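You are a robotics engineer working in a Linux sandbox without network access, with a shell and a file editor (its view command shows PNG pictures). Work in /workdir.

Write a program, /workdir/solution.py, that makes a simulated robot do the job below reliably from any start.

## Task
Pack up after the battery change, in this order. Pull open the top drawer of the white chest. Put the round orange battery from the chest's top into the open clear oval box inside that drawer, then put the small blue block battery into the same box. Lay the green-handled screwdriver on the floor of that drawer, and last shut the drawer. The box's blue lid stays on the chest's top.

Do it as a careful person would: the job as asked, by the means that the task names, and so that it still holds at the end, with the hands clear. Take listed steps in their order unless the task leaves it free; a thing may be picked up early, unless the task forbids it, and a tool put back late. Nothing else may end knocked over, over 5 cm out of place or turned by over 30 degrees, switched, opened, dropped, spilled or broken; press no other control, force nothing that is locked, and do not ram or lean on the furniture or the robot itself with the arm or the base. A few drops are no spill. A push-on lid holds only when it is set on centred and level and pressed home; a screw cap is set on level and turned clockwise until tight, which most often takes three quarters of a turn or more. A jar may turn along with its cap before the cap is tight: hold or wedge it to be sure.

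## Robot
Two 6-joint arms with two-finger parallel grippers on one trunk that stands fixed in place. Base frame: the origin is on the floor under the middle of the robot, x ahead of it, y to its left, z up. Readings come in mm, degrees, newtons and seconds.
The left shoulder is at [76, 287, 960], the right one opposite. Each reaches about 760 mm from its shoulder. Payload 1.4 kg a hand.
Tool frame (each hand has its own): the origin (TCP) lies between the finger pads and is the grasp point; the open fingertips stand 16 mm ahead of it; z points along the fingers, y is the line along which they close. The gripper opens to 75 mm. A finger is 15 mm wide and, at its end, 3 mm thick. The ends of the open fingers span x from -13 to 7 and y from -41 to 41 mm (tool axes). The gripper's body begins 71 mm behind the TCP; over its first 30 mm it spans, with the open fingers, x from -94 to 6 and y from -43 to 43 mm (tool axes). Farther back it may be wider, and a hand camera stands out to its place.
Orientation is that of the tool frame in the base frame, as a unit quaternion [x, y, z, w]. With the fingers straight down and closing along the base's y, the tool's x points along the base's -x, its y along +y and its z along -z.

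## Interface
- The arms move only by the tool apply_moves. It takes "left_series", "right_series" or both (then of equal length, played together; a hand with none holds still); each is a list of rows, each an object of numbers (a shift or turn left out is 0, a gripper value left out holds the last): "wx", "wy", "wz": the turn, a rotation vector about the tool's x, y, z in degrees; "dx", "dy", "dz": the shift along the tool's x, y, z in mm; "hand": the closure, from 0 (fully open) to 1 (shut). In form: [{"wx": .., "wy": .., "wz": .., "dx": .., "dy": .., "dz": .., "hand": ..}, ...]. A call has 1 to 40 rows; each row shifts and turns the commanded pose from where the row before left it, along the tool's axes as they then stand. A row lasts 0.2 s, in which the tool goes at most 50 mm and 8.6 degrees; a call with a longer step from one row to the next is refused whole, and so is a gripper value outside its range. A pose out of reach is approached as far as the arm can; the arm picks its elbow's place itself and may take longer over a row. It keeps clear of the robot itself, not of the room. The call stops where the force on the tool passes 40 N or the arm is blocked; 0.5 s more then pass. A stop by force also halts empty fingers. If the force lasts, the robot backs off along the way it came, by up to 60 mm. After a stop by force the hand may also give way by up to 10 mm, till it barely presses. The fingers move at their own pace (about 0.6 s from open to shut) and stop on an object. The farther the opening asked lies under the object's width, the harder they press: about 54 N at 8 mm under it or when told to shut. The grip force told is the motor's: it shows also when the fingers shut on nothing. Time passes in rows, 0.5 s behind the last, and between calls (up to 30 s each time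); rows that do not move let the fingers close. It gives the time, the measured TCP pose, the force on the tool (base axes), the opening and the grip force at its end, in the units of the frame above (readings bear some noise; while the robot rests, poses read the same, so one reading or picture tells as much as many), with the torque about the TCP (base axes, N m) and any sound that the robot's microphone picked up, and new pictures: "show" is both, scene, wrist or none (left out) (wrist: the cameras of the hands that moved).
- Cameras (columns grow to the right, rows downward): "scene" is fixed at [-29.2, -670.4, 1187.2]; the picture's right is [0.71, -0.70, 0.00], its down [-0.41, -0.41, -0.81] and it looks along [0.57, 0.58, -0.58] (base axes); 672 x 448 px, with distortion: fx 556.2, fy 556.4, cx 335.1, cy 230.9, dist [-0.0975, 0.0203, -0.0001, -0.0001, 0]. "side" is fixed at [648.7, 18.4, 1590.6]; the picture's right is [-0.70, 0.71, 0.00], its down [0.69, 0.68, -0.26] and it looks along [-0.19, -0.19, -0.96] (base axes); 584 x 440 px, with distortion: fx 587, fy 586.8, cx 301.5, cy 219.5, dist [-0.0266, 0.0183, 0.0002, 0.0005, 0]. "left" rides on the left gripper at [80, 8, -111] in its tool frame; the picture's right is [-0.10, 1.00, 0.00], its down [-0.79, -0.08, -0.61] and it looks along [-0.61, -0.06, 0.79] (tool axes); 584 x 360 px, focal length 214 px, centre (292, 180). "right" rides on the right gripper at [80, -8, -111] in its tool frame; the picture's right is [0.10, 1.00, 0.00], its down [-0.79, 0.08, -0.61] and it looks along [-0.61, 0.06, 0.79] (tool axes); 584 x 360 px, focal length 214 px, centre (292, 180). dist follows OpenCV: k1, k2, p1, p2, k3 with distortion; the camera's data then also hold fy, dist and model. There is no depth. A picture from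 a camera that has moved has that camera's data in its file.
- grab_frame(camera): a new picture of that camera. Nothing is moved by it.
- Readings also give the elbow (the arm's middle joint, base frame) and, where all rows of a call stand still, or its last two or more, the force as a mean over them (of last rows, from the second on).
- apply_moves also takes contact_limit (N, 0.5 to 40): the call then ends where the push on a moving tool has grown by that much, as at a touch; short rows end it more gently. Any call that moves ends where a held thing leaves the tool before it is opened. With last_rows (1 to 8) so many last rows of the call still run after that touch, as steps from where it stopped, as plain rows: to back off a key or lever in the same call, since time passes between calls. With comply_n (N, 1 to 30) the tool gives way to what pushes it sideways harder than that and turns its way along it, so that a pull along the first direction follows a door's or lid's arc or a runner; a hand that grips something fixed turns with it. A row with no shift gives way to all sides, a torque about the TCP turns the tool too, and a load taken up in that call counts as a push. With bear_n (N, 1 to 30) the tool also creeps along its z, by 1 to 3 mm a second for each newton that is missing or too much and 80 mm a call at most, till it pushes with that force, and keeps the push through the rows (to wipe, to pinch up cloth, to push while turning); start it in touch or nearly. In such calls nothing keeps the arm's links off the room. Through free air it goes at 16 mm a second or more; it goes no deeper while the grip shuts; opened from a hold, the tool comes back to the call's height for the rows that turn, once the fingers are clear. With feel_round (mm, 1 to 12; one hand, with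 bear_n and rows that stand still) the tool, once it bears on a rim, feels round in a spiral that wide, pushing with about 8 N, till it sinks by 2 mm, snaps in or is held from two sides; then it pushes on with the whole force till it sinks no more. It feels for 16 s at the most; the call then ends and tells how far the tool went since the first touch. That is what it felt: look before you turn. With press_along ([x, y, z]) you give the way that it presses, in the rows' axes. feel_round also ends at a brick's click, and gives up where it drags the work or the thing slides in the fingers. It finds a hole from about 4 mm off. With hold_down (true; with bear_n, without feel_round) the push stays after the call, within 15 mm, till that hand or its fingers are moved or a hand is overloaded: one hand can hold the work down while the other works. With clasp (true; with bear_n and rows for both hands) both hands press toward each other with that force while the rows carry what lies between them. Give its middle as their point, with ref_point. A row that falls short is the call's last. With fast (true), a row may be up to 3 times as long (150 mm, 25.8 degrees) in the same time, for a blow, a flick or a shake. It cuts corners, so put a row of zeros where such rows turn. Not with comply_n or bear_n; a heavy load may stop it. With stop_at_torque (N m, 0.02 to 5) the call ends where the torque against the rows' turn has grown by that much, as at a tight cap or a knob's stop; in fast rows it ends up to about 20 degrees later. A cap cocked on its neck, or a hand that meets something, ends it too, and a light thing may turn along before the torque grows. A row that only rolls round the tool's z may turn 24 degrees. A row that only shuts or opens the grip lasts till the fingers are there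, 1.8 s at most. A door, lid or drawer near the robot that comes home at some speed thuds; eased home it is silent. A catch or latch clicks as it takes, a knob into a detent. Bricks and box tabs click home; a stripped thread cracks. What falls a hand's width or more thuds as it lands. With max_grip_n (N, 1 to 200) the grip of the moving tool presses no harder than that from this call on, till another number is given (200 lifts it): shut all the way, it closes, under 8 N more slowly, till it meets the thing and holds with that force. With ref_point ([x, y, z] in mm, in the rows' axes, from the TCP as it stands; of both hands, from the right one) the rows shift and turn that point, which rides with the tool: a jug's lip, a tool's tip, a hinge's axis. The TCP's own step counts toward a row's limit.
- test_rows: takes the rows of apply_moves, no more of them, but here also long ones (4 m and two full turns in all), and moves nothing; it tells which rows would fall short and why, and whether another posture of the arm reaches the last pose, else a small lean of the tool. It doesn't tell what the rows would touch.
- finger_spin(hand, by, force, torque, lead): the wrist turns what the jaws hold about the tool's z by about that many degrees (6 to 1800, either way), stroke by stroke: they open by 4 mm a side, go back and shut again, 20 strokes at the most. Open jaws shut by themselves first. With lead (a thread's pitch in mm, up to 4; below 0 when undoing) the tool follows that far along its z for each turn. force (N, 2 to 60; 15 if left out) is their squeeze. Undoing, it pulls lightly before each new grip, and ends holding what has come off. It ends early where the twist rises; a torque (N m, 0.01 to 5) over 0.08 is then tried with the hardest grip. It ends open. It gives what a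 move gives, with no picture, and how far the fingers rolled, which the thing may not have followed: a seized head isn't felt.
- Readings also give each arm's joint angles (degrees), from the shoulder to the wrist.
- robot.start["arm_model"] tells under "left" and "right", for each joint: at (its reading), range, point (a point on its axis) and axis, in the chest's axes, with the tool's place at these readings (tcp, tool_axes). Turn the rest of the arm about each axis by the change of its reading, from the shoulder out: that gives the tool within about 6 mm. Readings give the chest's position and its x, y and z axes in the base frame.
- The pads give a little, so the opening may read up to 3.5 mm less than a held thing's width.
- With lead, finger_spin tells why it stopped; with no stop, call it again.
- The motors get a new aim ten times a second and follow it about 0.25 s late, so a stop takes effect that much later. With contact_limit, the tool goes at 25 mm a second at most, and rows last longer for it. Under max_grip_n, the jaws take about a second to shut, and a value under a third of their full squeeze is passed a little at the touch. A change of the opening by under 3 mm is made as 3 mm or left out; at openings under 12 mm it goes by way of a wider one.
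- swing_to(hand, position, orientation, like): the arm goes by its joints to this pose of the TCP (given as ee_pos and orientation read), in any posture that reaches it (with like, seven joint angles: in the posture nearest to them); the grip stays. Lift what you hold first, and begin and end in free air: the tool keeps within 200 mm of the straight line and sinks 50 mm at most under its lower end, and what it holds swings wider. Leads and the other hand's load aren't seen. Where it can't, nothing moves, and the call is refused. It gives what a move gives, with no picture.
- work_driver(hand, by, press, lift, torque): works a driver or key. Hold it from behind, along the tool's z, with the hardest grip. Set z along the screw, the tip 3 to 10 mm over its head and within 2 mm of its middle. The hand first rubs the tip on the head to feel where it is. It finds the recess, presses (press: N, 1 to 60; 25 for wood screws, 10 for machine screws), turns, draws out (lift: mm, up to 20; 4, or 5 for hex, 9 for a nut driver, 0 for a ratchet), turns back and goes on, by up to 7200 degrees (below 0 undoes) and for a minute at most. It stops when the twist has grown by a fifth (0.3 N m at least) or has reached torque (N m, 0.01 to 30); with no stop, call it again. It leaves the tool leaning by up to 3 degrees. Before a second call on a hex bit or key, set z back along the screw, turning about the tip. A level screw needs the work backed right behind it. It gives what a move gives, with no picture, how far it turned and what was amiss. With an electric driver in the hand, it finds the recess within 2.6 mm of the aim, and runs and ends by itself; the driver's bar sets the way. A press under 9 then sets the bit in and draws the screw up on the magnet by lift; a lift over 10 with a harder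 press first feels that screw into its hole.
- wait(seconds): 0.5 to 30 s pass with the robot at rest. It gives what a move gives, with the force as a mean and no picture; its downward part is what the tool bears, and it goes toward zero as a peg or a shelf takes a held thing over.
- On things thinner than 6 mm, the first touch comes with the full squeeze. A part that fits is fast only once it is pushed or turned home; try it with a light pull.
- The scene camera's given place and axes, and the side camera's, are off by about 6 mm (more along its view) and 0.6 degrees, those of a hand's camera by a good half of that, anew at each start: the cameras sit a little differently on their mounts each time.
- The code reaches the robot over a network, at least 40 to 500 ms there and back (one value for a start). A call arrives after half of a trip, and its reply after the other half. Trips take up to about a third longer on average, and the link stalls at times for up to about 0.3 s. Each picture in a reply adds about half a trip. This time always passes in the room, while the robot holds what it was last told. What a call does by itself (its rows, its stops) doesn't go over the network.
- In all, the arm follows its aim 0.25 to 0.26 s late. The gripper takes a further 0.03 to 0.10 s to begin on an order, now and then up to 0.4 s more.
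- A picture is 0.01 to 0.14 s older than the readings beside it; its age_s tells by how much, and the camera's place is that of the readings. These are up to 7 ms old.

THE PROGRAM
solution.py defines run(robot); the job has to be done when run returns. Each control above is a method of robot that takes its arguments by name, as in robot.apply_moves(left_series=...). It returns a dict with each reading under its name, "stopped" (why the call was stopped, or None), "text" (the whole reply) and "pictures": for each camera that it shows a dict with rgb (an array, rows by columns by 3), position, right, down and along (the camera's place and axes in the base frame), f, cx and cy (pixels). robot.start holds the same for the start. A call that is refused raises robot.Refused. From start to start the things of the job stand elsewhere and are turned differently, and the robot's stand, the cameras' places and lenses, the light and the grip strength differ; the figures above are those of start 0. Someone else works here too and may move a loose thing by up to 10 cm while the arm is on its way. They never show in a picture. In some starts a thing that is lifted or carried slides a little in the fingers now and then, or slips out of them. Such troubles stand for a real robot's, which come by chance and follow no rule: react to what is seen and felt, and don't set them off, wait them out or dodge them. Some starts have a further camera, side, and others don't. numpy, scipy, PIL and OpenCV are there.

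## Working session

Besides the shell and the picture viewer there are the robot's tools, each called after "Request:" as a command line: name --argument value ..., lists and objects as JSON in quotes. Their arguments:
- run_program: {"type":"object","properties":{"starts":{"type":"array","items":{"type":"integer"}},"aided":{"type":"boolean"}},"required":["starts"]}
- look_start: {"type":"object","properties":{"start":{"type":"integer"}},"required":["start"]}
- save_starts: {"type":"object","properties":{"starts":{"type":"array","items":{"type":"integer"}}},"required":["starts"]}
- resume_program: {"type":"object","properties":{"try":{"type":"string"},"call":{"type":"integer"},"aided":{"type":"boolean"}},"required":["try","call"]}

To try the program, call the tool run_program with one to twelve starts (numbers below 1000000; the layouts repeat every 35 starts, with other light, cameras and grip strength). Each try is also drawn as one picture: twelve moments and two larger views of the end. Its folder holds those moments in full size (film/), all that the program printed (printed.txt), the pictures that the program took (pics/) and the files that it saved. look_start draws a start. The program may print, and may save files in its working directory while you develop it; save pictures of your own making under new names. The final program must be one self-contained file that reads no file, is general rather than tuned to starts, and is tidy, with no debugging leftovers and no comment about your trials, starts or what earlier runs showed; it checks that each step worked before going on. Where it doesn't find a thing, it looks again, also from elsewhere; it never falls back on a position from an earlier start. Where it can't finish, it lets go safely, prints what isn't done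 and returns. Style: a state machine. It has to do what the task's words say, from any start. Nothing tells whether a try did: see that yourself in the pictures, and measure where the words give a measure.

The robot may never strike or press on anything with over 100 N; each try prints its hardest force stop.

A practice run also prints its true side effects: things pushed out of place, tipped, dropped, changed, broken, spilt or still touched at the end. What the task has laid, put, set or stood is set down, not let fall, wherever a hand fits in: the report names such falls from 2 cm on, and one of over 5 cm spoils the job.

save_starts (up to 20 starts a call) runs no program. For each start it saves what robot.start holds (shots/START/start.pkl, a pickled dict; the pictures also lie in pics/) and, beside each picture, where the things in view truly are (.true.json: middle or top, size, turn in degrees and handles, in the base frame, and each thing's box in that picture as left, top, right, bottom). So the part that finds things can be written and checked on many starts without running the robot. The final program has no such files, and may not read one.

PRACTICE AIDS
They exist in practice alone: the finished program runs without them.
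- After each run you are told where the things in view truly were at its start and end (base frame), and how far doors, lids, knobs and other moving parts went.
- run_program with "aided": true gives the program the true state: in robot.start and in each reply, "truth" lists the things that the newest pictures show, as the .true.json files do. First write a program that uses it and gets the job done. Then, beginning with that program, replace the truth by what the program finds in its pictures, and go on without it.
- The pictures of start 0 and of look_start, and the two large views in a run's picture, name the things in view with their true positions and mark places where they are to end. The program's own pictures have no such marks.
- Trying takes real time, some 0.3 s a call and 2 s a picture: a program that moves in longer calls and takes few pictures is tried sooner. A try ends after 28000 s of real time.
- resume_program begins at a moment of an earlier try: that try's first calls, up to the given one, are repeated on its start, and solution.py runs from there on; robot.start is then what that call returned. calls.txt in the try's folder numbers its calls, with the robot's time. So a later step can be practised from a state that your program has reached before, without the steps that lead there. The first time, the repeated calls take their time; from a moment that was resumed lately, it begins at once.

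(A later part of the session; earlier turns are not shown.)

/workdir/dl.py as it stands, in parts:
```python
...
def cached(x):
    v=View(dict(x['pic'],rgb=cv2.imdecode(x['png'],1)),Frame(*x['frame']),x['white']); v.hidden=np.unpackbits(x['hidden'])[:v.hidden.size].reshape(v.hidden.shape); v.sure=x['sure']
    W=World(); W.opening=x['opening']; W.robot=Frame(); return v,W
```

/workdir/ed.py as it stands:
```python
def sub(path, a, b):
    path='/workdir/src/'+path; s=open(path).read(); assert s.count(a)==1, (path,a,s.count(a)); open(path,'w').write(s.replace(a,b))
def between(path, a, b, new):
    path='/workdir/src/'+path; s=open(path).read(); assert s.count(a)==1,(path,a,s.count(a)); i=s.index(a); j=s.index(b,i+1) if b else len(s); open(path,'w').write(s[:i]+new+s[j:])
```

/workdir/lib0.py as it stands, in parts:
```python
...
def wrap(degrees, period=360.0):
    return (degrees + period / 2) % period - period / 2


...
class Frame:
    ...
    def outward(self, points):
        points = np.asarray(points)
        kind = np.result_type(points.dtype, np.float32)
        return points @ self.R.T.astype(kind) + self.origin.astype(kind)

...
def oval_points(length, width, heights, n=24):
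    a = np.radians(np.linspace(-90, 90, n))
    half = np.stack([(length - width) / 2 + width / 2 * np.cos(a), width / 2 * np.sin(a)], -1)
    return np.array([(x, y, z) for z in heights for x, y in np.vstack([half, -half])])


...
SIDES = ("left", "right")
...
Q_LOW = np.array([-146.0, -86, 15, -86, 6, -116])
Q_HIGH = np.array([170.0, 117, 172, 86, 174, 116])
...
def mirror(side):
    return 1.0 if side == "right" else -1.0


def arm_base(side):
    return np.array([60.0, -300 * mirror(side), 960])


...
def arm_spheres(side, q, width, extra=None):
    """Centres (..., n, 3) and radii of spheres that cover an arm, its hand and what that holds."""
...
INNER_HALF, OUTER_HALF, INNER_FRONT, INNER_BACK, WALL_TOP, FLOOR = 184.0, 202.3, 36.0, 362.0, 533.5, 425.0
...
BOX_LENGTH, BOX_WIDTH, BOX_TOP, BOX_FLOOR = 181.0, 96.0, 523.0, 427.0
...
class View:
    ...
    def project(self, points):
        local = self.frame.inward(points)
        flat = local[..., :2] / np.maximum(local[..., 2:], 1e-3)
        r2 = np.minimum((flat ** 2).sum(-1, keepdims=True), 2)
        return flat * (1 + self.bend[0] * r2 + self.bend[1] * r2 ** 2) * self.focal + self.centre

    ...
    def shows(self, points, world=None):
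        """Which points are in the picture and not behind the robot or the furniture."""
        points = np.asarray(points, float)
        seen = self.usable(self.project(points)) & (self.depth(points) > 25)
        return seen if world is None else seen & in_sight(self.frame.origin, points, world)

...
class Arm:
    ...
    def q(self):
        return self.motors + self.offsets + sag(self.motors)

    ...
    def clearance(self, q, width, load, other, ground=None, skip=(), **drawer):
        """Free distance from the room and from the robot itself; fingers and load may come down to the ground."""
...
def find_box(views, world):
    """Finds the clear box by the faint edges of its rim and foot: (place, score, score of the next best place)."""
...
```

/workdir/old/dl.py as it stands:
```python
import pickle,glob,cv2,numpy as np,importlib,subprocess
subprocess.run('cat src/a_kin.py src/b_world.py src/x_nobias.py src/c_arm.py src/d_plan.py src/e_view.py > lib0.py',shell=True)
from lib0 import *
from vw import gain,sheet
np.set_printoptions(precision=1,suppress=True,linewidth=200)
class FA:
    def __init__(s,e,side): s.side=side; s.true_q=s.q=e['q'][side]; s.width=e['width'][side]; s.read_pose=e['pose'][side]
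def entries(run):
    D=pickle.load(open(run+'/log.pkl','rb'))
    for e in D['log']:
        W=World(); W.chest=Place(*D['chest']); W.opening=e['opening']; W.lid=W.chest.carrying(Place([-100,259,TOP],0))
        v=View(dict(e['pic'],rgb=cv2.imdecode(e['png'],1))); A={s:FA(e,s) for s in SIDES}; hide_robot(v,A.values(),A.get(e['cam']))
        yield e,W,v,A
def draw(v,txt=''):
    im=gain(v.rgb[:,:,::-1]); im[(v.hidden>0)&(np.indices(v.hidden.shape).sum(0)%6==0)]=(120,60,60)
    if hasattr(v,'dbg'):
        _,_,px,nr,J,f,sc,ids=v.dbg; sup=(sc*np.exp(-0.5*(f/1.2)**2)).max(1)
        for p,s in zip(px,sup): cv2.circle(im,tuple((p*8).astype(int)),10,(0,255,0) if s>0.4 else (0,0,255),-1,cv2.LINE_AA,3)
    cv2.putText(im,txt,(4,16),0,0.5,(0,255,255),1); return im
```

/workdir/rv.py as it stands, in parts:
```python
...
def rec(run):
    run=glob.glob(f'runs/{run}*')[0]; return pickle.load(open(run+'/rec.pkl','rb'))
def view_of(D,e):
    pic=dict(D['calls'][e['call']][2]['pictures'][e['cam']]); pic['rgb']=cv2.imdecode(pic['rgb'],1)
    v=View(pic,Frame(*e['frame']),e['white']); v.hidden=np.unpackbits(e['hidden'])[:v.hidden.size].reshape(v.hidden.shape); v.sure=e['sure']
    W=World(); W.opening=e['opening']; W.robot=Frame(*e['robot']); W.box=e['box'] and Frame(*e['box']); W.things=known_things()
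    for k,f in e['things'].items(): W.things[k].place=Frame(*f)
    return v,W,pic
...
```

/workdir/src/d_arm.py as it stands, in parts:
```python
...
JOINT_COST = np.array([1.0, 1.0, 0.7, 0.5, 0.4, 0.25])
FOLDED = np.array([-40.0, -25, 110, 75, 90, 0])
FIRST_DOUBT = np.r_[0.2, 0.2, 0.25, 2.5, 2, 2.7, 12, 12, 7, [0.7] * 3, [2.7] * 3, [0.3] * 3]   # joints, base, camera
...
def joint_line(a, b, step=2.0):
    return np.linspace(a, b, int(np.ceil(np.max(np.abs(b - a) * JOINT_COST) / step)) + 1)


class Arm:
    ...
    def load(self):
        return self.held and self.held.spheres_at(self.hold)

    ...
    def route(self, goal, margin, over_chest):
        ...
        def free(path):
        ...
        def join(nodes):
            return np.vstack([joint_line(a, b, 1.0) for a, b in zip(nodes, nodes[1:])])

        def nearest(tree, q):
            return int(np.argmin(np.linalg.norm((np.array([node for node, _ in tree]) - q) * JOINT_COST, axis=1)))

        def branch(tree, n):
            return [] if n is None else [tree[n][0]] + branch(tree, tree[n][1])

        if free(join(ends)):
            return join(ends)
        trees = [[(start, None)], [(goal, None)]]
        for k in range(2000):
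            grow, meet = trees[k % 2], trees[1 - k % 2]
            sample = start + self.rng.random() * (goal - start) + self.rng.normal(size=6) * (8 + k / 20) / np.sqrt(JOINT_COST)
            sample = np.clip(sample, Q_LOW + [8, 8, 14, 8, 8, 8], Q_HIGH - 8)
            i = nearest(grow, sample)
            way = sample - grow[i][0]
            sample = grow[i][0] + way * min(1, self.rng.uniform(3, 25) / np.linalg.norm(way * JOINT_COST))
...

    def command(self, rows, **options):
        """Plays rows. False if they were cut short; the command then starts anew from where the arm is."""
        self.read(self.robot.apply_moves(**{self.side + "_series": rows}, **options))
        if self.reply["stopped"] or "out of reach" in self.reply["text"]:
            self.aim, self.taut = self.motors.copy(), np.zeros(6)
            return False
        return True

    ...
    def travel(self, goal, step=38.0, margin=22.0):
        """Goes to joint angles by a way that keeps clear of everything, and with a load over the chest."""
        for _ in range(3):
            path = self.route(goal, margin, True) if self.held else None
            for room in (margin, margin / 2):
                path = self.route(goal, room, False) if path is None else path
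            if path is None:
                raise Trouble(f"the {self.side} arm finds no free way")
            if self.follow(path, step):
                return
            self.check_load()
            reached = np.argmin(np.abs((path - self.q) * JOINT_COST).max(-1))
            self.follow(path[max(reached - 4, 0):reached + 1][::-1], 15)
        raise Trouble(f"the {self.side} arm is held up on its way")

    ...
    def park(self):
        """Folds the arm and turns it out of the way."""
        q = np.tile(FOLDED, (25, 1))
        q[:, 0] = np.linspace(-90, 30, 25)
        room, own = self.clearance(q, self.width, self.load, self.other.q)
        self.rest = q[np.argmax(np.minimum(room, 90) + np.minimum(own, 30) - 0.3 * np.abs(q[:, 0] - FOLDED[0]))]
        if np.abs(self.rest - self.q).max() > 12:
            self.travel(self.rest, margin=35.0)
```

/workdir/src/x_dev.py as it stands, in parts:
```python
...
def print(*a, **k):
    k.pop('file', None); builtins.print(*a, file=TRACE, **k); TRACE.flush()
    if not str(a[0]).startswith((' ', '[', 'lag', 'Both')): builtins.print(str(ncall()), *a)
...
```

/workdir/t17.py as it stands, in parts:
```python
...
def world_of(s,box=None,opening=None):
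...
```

```bash
cd /workdir && export OMP_NUM_THREADS=1 OPENBLAS_NUM_THREADS=1 && cat > t19.py <<'E'
from t17 import *
for s in range(35):
    W,A,E=world_of(s); o=W.opening; W.opening=0
    out=[]
    for side,a in A.items():
        b=W.robot.outward(arm_base(side)); d=np.array([0,100,0])-b
        j=mirror(side)*wrap(np.degrees(np.arctan2(d[1],d[0]))-W.robot.yaw)
        r,ow=a.clearance(a.q[None],75,None,a.other.q)
        out.append(f'{side[0]} base {b[:2].round()} j0chest {j:.0f} start j0 {a.q[0]:.0f} room {r[0]:.0f}')
    print(s,'robot',W.robot.origin[:2].round(),round(W.robot.yaw),'open',o,*out,sep=' | ')
E
python t19.py
```

```text
0 | robot | [ 339. -451.] | 135 | open | 296.0 | l base [  85. -621.] j0chest 38 start j0 39 room 195 | r base [ 509. -196.] j0chest 15 start j0 2 room 218
1 | robot | [ 339. -402.] | 135 | open | 296.0 | l base [  85. -571.] j0chest 38 start j0 36 room 192 | r base [ 509. -147.] j0chest 19 start j0 12 room 237
2 | robot | [ 439. -401.] | 135 | open | 296.0 | l base [ 185. -571.] j0chest 30 start j0 16 room 161 | r base [ 609. -146.] j0chest 23 start j0 24 room 184
3 | robot | [ 389. -451.] | 135 | open | 296.0 | l base [ 134. -621.] j0chest 34 start j0 36 room 239 | r base [ 559. -196.] j0chest 17 start j0 17 room 193
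4 | robot | [ 390. -401.] | -180 | open | 296.0 | l base [ 330. -701.] j0chest 68 start j0 50 room 212 | r base [ 330. -101.] j0chest -31 start j0 -9 room 161
5 | robot | [ 390. -351.] | 135 | open | 296.0 | l base [ 135. -521.] j0chest 33 start j0 22 room 155 | r base [559. -97.] j0chest 26 start j0 25 room 256
6 | robot | [ 389. -451.] | 135 | open | 296.0 | l base [ 134. -621.] j0chest 34 start j0 21 room 128 | r base [ 559. -196.] j0chest 17 start j0 14 room 237
7 | robot | [ 389. -451.] | 135 | open | 296.0 | l base [ 134. -621.] j0chest 34 start j0 23 room 158 | r base [ 559. -196.] j0chest 17 start j0 18 room 238
8 | robot | [ 439. -401.] | 135 | open | 296.0 | l base [ 185. -571.] j0chest 30 start j0 10 room 114 | r base [ 609. -146.] j0chest 23 start j0 16 room 183
9 | robot | [ 490. -151.] | -180 | open | 296.0 | l base [ 430. -451.] j0chest 52 start j0 40 room 193 | r base [430. 149.] j0chest 7 start j0 -1 room 173
10 | robot | [ 489. -151.] | -180 | open | 296.0 | l base [ 429. -451.] j0chest 52 start j0 39 room 160 | r base [429. 149.] j0chest 7 start j0 -12 room 101
11 | robot | [ 289. -351.] | 135 | open | 272.0 | l base [  35. -521.] j0chest 42 start j0 37 room 145 | r base [459. -97.] j0chest 22 start j0 16 room 250
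12 | robot | [ 390. -401.] | 135 | open | 296.0 | l base [ 135. -571.] j0chest 34 start j0 29 room 167 | r base [ 559. -146.] j0chest 21 start j0 15 room 166
13 | robot | [ 339. -402.] | 135 | open | 296.0 | l base [  85. -571.] j0chest 38 start j0 26 room 122 | r base [ 509. -147.] j0chest 19 start j0 7 room 240
14 | robot | [ 390. -401.] | 135 | open | 296.0 | l base [ 135. -571.] j0chest 34 start j0 27 room 176 | r base [ 559. -146.] j0chest 21 start j0 23 room 243
15 | robot | [ 339. -402.] | 135 | open | 296.0 | l base [  85. -571.] j0chest 38 start j0 27 room 128 | r base [ 509. -147.] j0chest 19 start j0 13 room 211
16 | robot | [ 390. -451.] | -180 | open | 296.0 | l base [ 330. -751.] j0chest 69 start j0 51 room 214 | r base [ 330. -151.] j0chest -37 start j0 -30 room 206
17 | robot | [ 339. -301.] | 135 | open | 296.0 | l base [  85. -471.] j0chest 37 start j0 22 room 107 | r base [509. -47.] j0chest 29 start j0 25 room 188
18 | robot | [ 339. -451.] | 135 | open | 296.0 | l base [  85. -621.] j0chest 38 start j0 29 room 137 | r base [ 509. -196.] j0chest 15 start j0 7 room 182
19 | robot | [ 389. -451.] | 135 | open | 296.0 | l base [ 134. -621.] j0chest 34 start j0 28 room 181 | r base [ 559. -196.] j0chest 17 start j0 17 room 189
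20 | robot | [ 389. -451.] | 135 | open | 296.0 | l base [ 134. -621.] j0chest 34 start j0 27 room 176 | r base [ 559. -196.] j0chest 17 start j0 17 room 227
21 | robot | [ 440. -201.] | -180 | open | 296.0 | l base [ 380. -501.] j0chest 58 start j0 42 room 168 | r base [380.  99.] j0chest -0 start j0 -13 room 164
22 | robot | [ 339. -402.] | 135 | open | 296.0 | l base [  85. -571.] j0chest 38 start j0 25 room 116 | r base [ 509. -147.] j0chest 19 start j0 19 room 244
23 | robot | [ 640. -101.] | 135 | open | 296.0 | l base [ 385. -271.] j0chest -1 start j0 -11 room 226 | r base [810. 154.] j0chest 49 start j0 53 room 191
24 | robot | [ 290. -451.] | 135 | open | 296.0 | l base [  35. -621.] j0chest 42 start j0 40 room 164 | r base [ 460. -196.] j0chest 12 start j0 -10 room 176
25 | robot | [ 439. -401.] | 135 | open | 296.0 | l base [ 185. -571.] j0chest 30 start j0 25 room 215 | r base [ 609. -146.] j0chest 23 start j0 22 room 243
26 | robot | [ 339. -402.] | 135 | open | 296.0 | l base [  85. -571.] j0chest 38 start j0 27 room 127 | r base [ 509. -147.] j0chest 19 start j0 23 room 225
27 | robot | [ 390. -401.] | -180 | open | 296.0 | l base [ 330. -701.] j0chest 68 start j0 51 room 239 | r base [ 330. -101.] j0chest -31 start j0 -62 room 80
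28 | robot | [ 490. -151.] | -180 | open | 296.0 | l base [ 430. -451.] j0chest 52 start j0 40 room 231 | r base [430. 149.] j0chest 7 start j0 -6 room 143
29 | robot | [ 339. -451.] | 135 | open | 296.0 | l base [  85. -621.] j0chest 38 start j0 28 room 131 | r base [ 509. -196.] j0chest 15 start j0 5 room 249
30 | robot | [ 440. -301.] | -180 | open | 296.0 | l base [ 380. -601.] j0chest 62 start j0 44 room 177 | r base [380.  -1.] j0chest -15 start j0 -2 room 173
31 | robot | [ 339. -451.] | 135 | open | 296.0 | l base [  85. -621.] j0chest 38 start j0 38 room 174 | r base [ 509. -196.] j0chest 15 start j0 13 room 190
32 | robot | [ 490. -251.] | -180 | open | 296.0 | l base [ 430. -551.] j0chest 57 start j0 44 room 158 | r base [430.  49.] j0chest -7 start j0 -4 room 224
33 | robot | [ 440. -451.] | -180 | open | 296.0 | l base [ 380. -751.] j0chest 66 start j0 54 room 205 | r base [ 380. -151.] j0chest -33 start j0 -62 room 128
34 | robot | [ 390. -501.] | -180 | open | 296.0 | l base [ 330. -801.] j0chest 70 start j0 50 room 210 | r base [ 330. -201.] j0chest -42 start j0 -62 room 181
```

```bash
cd /workdir && export OMP_NUM_THREADS=1 OPENBLAS_NUM_THREADS=1 && cat > t20.py <<'E'
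from t17 import *
W,A,E=world_of(11); a=A['left']; b=A['right']
for f in ([0,-25,110,75,90,0],[0,-40,125,80,90,0],[0,-50,135,80,90,0],[0,-55,145,80,90,0],[0,-60,140,80,90,0],[0,-60,150,80,90,0],[0,-70,150,80,90,0],[0,-70,160,70,90,0],[0,-30,60,80,90,0],[0,-45,100,80,90,0],[0,-55,120,80,90,0]):
    f=np.array(f,float); c,r=arm_spheres('left',f,75); d=c-arm_base('left')
    q=np.tile(f,(8,1)); q[:,0]=np.linspace(-80,60,8)
    room,own=a.clearance(q,75,None,np.array([-40,-25,110,75,90,0.]))
    print(f[1:4],'front %.0f back %.0f low %.0f high %.0f'%((d[:,0]+r).max(),(d[:,0]-r).min(),(c[:,2]-r).min(),(c[:,2]+r).max()),room.round(),own.round())
E
python t20.py; python rv.py 2 014_start0:9,10 >/dev/null 2>&1; grep -n "look" runs/014_start0/printed.txt | head -30 | cut -c1-100
```

```text
[-25. 110.  75.] front 265 back -144 low 1014 high 1320 [ 35.  15.  16.  21.  56. 117. 197. 204.] [53. 53. 53. 53. 53. 53. 53. 53.]
[-40. 125.  80.] front 202 back -202 low 983 high 1283 [ 94.  83.  78.  86. 106. 147. 203. 189.] [13. 13. 13. 13. 13. 13. 13. 13.]
[-50. 135.  80.] front 170 back -234 low 951 high 1251 [120. 115. 111. 116. 129. 161. 206. 181.] [-14. -14. -14. -14. -14. -14. -14. -14.]
[-55. 145.  80.] front 157 back -248 low 910 high 1225 [139. 127. 124. 135. 145. 170. 208. 177.] [-39. -39. -39. -39. -39. -39. -39. -39.]
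[-60. 140.  80.] front 140 back -261 low 936 high 1234 [137. 136. 140. 134. 144. 170. 208. 174.] [-27. -27. -27. -27. -27. -27. -27. -27.]
[-60. 150.  80.] front 144 back -261 low 891 high 1206 [149. 139. 136. 146. 154. 175. 209. 174.] [-43. -43. -43. -43. -43. -43. -43. -43.]
[-70. 150.  80.] front 121 back -280 low 894 high 1192 [153. 155. 160. 152. 158. 178. 209. 169.] [-43. -43. -43. -43. -43. -43. -43. -43.]
[-70. 160.  70.] front 135 back -280 low 853 high 1164 [141. 141. 146. 139. 148. 172. 208. 169.] [-26. -26. -26. -26. -26. -26. -26. -26.]
[-30.  60.  80.] front 187 back -198 low 1010 high 1498 [105.  90.  91.  94. 121. 164. 206. 189.] [ 50.  59.  78. 101. 101. 100.  58.  18.]
[-45. 100.  80.] front 166 back -222 low 995 high 1376 [111. 105. 110. 105. 121. 156. 205. 183.] [60. 62. 64. 64. 64. 64. 64. 64.]
[-55. 120.  80.] front 148 back -248 low 983 high 1309 [125. 122. 128. 121. 134. 164. 207. 177.] [23. 23. 23. 23. 23. 23. 23. 23.]
3:   look 3 scene sure 0.76 open 0.0  orange [-30.2  31.9 609.9] -2 ±4.2; blue b [ 92.6  48.2 611.7]
4:   look 4 side sure 0.51 open 0.0  orange [-31.9  30.6 609.9] -5 ±2.2; blue b [ 92.4  46.3 611.7] 
5:   look 6 left sure 0.67 open 0.0 doubt 8.7 orange [-31.9  30.6 609.9] -5 ±2.2; blue b [ 92.4  46.
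6:   look 8 left sure 0.75 open 0.0 doubt 5.2 orange [-31.9  30.6 609.9] -5 ±2.2; blue b [ 92.4  46.
7:   look 11 right sure 0.73 open 0.0 doubt 4.0 orange [-29.3  28.7 609.9] -5 ±2.2; blue b [ 92.4  4
8:   look 13 right sure 0.86 open 0.0 doubt 3.5 orange [-29.7  30.5 609.9] -4 ±2.5; screwd [119.  23
13:   look 16 right sure 0.80 open 0.3 doubt 2.7
15:   look 20 right sure 0.81 open 0.5 doubt 2.4
20:   look 28 right sure 0.86 open 255.6 doubt 3.1
21:   look 29 scene sure 0.83 open 252.6  orange [-29.7  30.5 609.9] -4 ±2.5; blue b [ 92.4  46.3 61
22:   look 30 side sure 0.80 open 251.9  orange [-29.3  30.3 609.9] -5 ±2.2; blue b [ 93.2  47.2 611
27:   look 34 left sure 0.78 open 252.0 doubt 3.9
29:   look 37 left sure 0.80 open 251.6 doubt 3.2
34:   look 46 left sure 0.81 open 292.0 doubt 3.0
35:   look 47 scene sure 0.85 open 293.1  orange [-29.3  30.3 609.9] -5 ±2.2; blue b [ 93.2  47.2 61
36:   look 48 side sure 0.73 open 293.6  orange [-28.3  30.7 609.9] -4 ±2.2; blue b [ 95.5  47.4 611
38:   look 49 scene sure 0.85 open 293.7  orange [-28.3  30.7 609.9] -4 ±2.2; blue b [ 95.5  47.4 61
39:   look 50 side sure 0.76 open 293.7  orange [-28.3  30.9 609.9] -3 ±2.2; blue b [ 95.5  47.2 611
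43:   look 51 scene sure 0.85 open 293.7  orange [-28.3  30.9 609.9] -3 ±2.2; blue b [ 95.5  47.2 61
44:   look 52 side sure 0.74 open 293.7  orange [-27.9  30.7 609.9] -4 ±2.2; blue b [ 95.2  47.5 611
45:   look 55 right sure 0.90 open 293.7 doubt 2.6
46:   look 57 right sure 0.78 open 293.7 doubt 2.6 blue b [ 92.4  48.2 611.7] 0 ±2.2;
47:   look 59 right sure 0.89 open 293.7 doubt 2.3 orange [-27.9  30.7 609.9] -4 ±2.2;
50:   look 60 scene sure 0.84 open 293.8  orange [-27.9  30.7 609.9] -4 ±2.2; blue b [ 92.4  48.2 61
54:   look 64 right sure 0.96 open 293.7 doubt 2.0 orange [-31.1  30.5 609.9] -4 ±2.0;
56:   look 66 right sure 0.95 open 293.6 doubt 1.9 orange [-32.3  30.5 609.9] -4 ±2.1;
62:   look 76 right sure 0.85 open 293.6 doubt 1.8
64:   look 79 right sure 0.87 open 293.5 doubt 2.0
71:   look 91 right sure 0.89 open 293.5 doubt 1.9 orange [-13.1 -46.9 431.9] -0 ±1.9;
73:   look 92 scene sure 0.85 open 293.6  blue b [ 92.4  48.2 611.7] 0 ±2.2; screwd [116.9 229.4 611
```

```bash
cd /workdir && export OMP_NUM_THREADS=1 OPENBLAS_NUM_THREADS=1 && cp -r src old/src3 && cat > e1.py <<'E'
from ed import *
sub('d_arm.py','FOLDED = np.array([-40.0, -25, 110, 75, 90, 0])','FOLDED = np.array([0.0, -45, 100, 80, 90, 0])')
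between('d_arm.py','''        if free(join(ends)):
            return join(ends)''','    def command(','''        def shortened(path):
            for _ in range(60):
                a, b = np.sort(self.rng.integers(len(path), size=2))
                cut = joint_line(path[a], path[b], 1.0)
                if len(cut) < b - a and free(cut):
                    path = np.vstack([path[:a], cut, path[b + 1:]])
            return path

        if free(join(ends)):
            return join(ends)
        drawn_in = np.where([0, 1, 1, 1, 0, 0], FOLDED, ends) - ends
        for share in (0.15, 0.3, 0.5, 0.75, 1.0):
            path = join([start, *(ends + share * drawn_in), goal])
            if free(path):
                return shortened(path)
        low, high = Q_LOW + [8, 8, 14, 8, 8, 8], Q_HIGH - 8
        low[0], high[0] = ends[:, 0].min() - 25, ends[:, 0].max() + 25
        trees = [[(start, None)], [(goal, None)]]
        for k in range(1500):
            grow, meet = trees[k % 2], trees[1 - k % 2]
            sample = start + self.rng.random() * (goal - start) + self.rng.random() ** 2 * drawn_in[0] * (not over_chest)
            sample = np.clip(sample + self.rng.normal(size=6) * (8 + k / 50) / np.sqrt(JOINT_COST), low, high)
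            i = nearest(grow, sample)
            way = sample - grow[i][0]
            sample = grow[i][0] + way * min(1, self.rng.uniform(3, 25) / np.linalg.norm(way * JOINT_COST))
            if not free(joint_line(grow[i][0], sample)):
                continue
            grow.append((sample, i))
            j = nearest(meet, sample)
            if free(joint_line(sample, meet[j][0])):
                halves = branch(grow, len(grow) - 1), branch(meet, j)
                return shortened(join(halves[k % 2][::-1] + halves[1 - k % 2]))
        return None

''')
sub('d_arm.py','for room in (margin, margin / 2):','for room in (margin, margin / 2, 7.0):')
between('d_arm.py','        q = np.tile(FOLDED, (25, 1))','        if np.abs(self.rest','''        q = np.tile(FOLDED, (13, 1))
        q[:, 0] = np.linspace(-60, 60, 13)
        room, own = self.clearance(q, self.width, self.load, self.other.q)
        self.rest = q[np.argmax(np.minimum(room, 70) + np.minimum(own, 30) - 0.3 * np.abs(q[:, 0]))]
''')
E
python e1.py && python - <<'E'
from rv import *
for s in (0,9):
    D=rec(f'014_start{s}'); print([(e['call'],e['cam']) for e in D['log'] if e['opening']>250])
E
python rv.py 3 014_start0:55r,57r,59r,76r,79r,91r 014_start9:40r,41r,42r,43r,44r,45r,46r,47r
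```

```text
[(28, 'right'), (29, 'scene'), (30, 'side'), (34, 'left'), (37, 'left'), (46, 'left'), (47, 'scene'), (48, 'side'), (49, 'scene'), (50, 'side'), (51, 'scene'), (52, 'side'), (55, 'right'), (57, 'right'), (59, 'right'), (60, 'scene'), (64, 'right'), (66, 'right'), (76, 'right'), (79, 'right'), (91, 'right'), (92, 'scene'), (96, 'right'), (98, 'right'), (109, 'right'), (112, 'right'), (123, 'right'), (124, 'scene'), (128, 'right'), (130, 'right'), (143, 'right'), (146, 'right'), (161, 'right'), (165, 'left'), (167, 'left')]
[(27, 'left'), (28, 'scene'), (29, 'side'), (30, 'scene'), (31, 'side'), (34, 'right'), (36, 'right'), (38, 'right'), (39, 'scene'), (43, 'right'), (45, 'right'), (50, 'right'), (54, 'right'), (63, 'right'), (64, 'scene'), (65, 'side'), (67, 'right'), (69, 'right'), (70, 'scene'), (74, 'right'), (76, 'right'), (81, 'right'), (84, 'right'), (100, 'right'), (101, 'scene'), (102, 'side'), (104, 'right'), (105, 'scene'), (106, 'side'), (110, 'right'), (112, 'right'), (118, 'right'), (121, 'right'), (135, 'right'), (139, 'left'), (143, 'left')]
```

View /workdir/v/m.png

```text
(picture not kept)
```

```bash
cd /workdir && export OMP_NUM_THREADS=1 OPENBLAS_NUM_THREADS=1 && grep -n "drawn_in\|^FOLDED" src/d_arm.py | head -3 && cat > t21.py <<'E'
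from rv import *
for run in ('011_start10','014_start0','014_start9'):
    D=rec(run)
    for e in D['log']:
        if e['box'] and e['cam'] in SIDES and e['opening']>250:
            v,W,_=view_of(D,e)
            rim=W.box.outward(oval_points(183,96,(BOX_TOP-FLOOR,0),12)); sh=v.shows(rim,W).mean()
            if sh<0.15: continue
            t=time.time(); p,s,r=find_box([v],W)
            print(run,e['call'],e['held'] and e['held'][0],'shown %.2f'%sh,(p.origin-W.box.origin)[:2],round(wrap(p.yaw-W.box.yaw,180),1),round(s),round(r),round(time.time()-t,1))
E
python t21.py
python - <<'E'
import pickle
D=pickle.load(open('/workdir/runs/014_start0/rec.pkl','rb'))
print(D['calls'][75][2]['text'][:900])
E
```

```text
12:FOLDED = np.array([0.0, -45, 100, 80, 90, 0])
145:        drawn_in = np.where([0, 1, 1, 1, 0, 0], FOLDED, ends) - ends
147:            path = join([start, *(ends + share * drawn_in), goal])
011_start10 61 orange battery shown 0.71 [-2.2 -1.4] 1.2 16 12 0.3
011_start10 77 None shown 0.69 [-2.   0.6] 1.2 15 10 0.4
011_start10 83 None shown 0.69 [-2.6 -0.2] 1.2 14 11 0.3
011_start10 85 None shown 0.58 [-3.  -1.4] 1.3 18 10 0.3
011_start10 96 blue battery shown 0.71 [-2.4  0. ] -0.6 16 10 0.3
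011_start10 99 blue battery shown 0.88 [-2.3  1.7] -0.9 22 19 0.3
011_start10 115 None shown 0.81 [-2.5 -0.4] 0.6 21 16 0.4
011_start10 137 screwdriver shown 0.67 [-1.4 -0.4] 0.4 20 12 0.3
011_start10 145 None shown 0.67 [-1.3 -0.8] 0.6 21 12 0.3
011_start10 165 screwdriver shown 0.56 [-12.4  -4.9] -10.2 16 13 0.3
011_start10 181 None shown 0.58 [-12.8  -5.3] -11.8 16 11 0.4
011_start10 185 None shown 0.60 [1.2 3. ] 2.6 14 11 0.3
014_start0 64 None shown 0.19 [-61.  -75.9] -0.0 11 9 0.3
014_start0 66 None shown 0.17 [-82.7 -58.9] -2.5 10 10 0.3
014_start0 76 orange battery shown 0.23 [-58.8 -76.9] -0.2 11 10 0.3
014_start0 79 orange battery shown 0.75 [-1.7 -1.2] -0.4 24 14 0.3
014_start0 91 None shown 0.77 [-2.3 -1.5] -0.3 25 13 0.3
014_start0 96 None shown 0.42 [ 11.6 -56.2] -90.0 13 12 0.3
014_start0 98 None shown 0.40 [145.7 -88.6] -53.7 10 11 0.3
014_start0 109 blue battery shown 0.42 [  9.9 -58.2] 88.2 13 13 0.3
014_start0 112 blue battery shown 0.81 [-1.6 -1. ] -0.0 23 12 0.5
014_start0 123 None shown 0.81 [-3.7 -0.6] 0.4 29 12 0.4
014_start0 146 screwdriver shown 0.52 [-3.2 -0.4] 0.6 12 10 0.3
014_start0 161 None shown 0.54 [-2.  1.] 1.4 13 11 0.3
014_start9 67 None shown 0.50 [ 51.2 -34.1] -90.0 12 11 0.3
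014_start9 69 None shown 0.48 [-0.1 -6.5] 0.2 12 9 0.3
014_start9 84 blue battery shown 0.31 [118.8 -71.7] 89.5 9 8 0.3
014_start9 100 None shown 0.29 [ 66.7 -71.7] 89.5 8 7 0.3
014_start9 104 None shown 0.52 [ 7.4 -4.8] 4.6 9 9 0.3
014_start9 121 screwdriver shown 0.46 [ 162.9 -168.4] -89.5 12 11 0.3
014_start9 135 None shown 0.46 [ 0.9 -3.3] 7.5 11 11 0.3
t: 167.8
left_ee_pos: [212.5, 360.7, 1037.6]
left_orientation: [-0.171, 0.976, 0.035, 0.127]
left_wrist_force: [0.9, 0.0, -0.7]
left_torque: [-0.05, -0.04, 0.01]
left_grip_width: 29.4
left_grip_force: 0.1
left_joint angles: [-20.2, -25.6, 0.0, 110.2, 80.3, 91.4, -0.5]
left_elbow: [-28.0, 266.9, 1198.1]
right_ee_pos: [587.1, -85.5, 663.5]
right_orientation: [-0.354, 0.912, 0.061, 0.197]
right_wrist_force: [6.6, 2.3, -2.6]
right_torque: [-0.01, -0.06, 0.05]
right_grip_width: 12.7
right_grip_force: 54.2
right_joint angles: [21.7, 81.5, 0.0, 45.1, 30.6, 83.3, -19.5]
right_elbow: [321.1, -196.0, 998.9]
right joints allow a turn about the tool's z of: [140.0, -100.0]
chest position: [0.1, 0.1, 959.9]
chest axes: [[1.0, 0.0, 0.0], [0.0, 1.0, 0.0], [0.0, 0.0, 1.0]]
```

```bash
cd /workdir && export OMP_NUM_THREADS=1 OPENBLAS_NUM_THREADS=1 && cat >> src/f_things.py <<'E'


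def find_clutter(views, world):
    """Spots of the drawer's floor where something dark lies."""
    xs, ys = np.arange(8 - INNER_HALF, INNER_HALF - 7, 4), np.arange(INNER_FRONT + 8, INNER_BACK - 7, 4) - world.opening
    points = np.stack(np.meshgrid(xs, ys, [FLOOR + 8], indexing="ij"), -1)[:, :, 0]
    seen, dark = np.zeros((2, len(xs), len(ys)))
    for view in views:
        shown, light = view.shows(points, world), view.sample(view.log, view.project(points))[..., 0]
        if shown.sum() > 400:
            seen += shown
            dark += shown & (light < np.percentile(light[shown], 15) - 0.3)
    return points[ndimage.binary_opening(dark > 0.45 * seen, np.ones((2, 2)))]
E
cat > t22.py <<'E'
from rv import *
V=pickle.load(open('views.pkl','rb'))
for run in V:
    X=[x for x in V[run] if x['opening']>240 and x['sure']]
    if not X: continue
    o=X[-1]['opening']; X=[x for x in X if abs(x['opening']-o)<4]
    vs=[cached(x) for x in X]; W=vs[-1][1]
    c=find_clutter([v for v,_ in vs][-5:],W); c=c+[0,W.opening,0]
    near=np.linalg.norm(c[:,:2]-[129,300],axis=1)<50
    print(run,len(X),near.sum(),(~near).sum(),c[near][:,:2].min(0) if near.any() else '',c[near][:,:2].max(0) if near.any() else '',c[~near][::4,:2].round().tolist()[:6])
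E
python t22.py
```

```text
runs/009_start17 12 26 154 [ 96. 260.] [144. 336.] [[-176.0, 328.0], [-176.0, 344.0], [-172.0, 48.0], [-172.0, 332.0], [-172.0, 348.0], [-168.0, 52.0]]
runs/009_start21 12 66 126 [124. 264.] [140. 320.] [[-176.0, 44.0], [-176.0, 316.0], [-176.0, 332.0], [-176.0, 348.0], [-172.0, 52.0], [-172.0, 324.0]]
runs/009_start32 11 73 109 [120. 264.] [140. 348.] [[-44.0, 348.0], [-28.0, 348.0], [-20.0, 348.0], [-8.0, 348.0], [4.0, 348.0], [12.0, 344.0]]
runs/010_start1 12 250 213 [112. 256.] [176. 344.] [[-176.0, 296.0], [-176.0, 312.0], [-176.0, 328.0], [-176.0, 344.0], [-172.0, 300.0], [-172.0, 316.0]]
runs/010_start10 12 79 100 [124. 260.] [140. 348.] [[-176.0, 84.0], [-176.0, 316.0], [-176.0, 332.0], [-176.0, 348.0], [-172.0, 92.0], [-172.0, 324.0]]
runs/010_start11 12 320 89 [ 92. 260.] [176. 348.] [[-176.0, 276.0], [80.0, 340.0], [84.0, 344.0], [88.0, 336.0], [88.0, 352.0], [92.0, 348.0]]
runs/010_start2 12 57 133 [124. 260.] [176. 328.] [[-176.0, 292.0], [-176.0, 308.0], [-176.0, 324.0], [-176.0, 340.0], [-172.0, 292.0], [-172.0, 308.0]]
runs/010_start3 12 47 197 [124. 260.] [140. 296.] [[-176.0, 44.0], [-176.0, 60.0], [-176.0, 76.0], [-176.0, 92.0], [-176.0, 108.0], [-176.0, 124.0]]
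runs/010_start4 12 22 170 [104. 264.] [128. 348.] [[-176.0, 52.0], [-176.0, 68.0], [-176.0, 136.0], [-176.0, 156.0], [-176.0, 316.0], [-176.0, 332.0]]
runs/010_start5 12 125 190 [124. 260.] [176. 324.] [[-176.0, 44.0], [-176.0, 328.0], [-172.0, 44.0], [-172.0, 324.0], [-172.0, 352.0], [-168.0, 56.0]]
runs/010_start6 12 63 189 [124. 260.] [160. 336.] [[-176.0, 44.0], [-176.0, 60.0], [-176.0, 76.0], [-176.0, 92.0], [-176.0, 108.0], [-176.0, 124.0]]
runs/010_start8 12 163 167 [116. 260.] [168. 348.] [[-176.0, 288.0], [-176.0, 324.0], [-176.0, 340.0], [-172.0, 288.0], [-172.0, 324.0], [-172.0, 340.0]]
```

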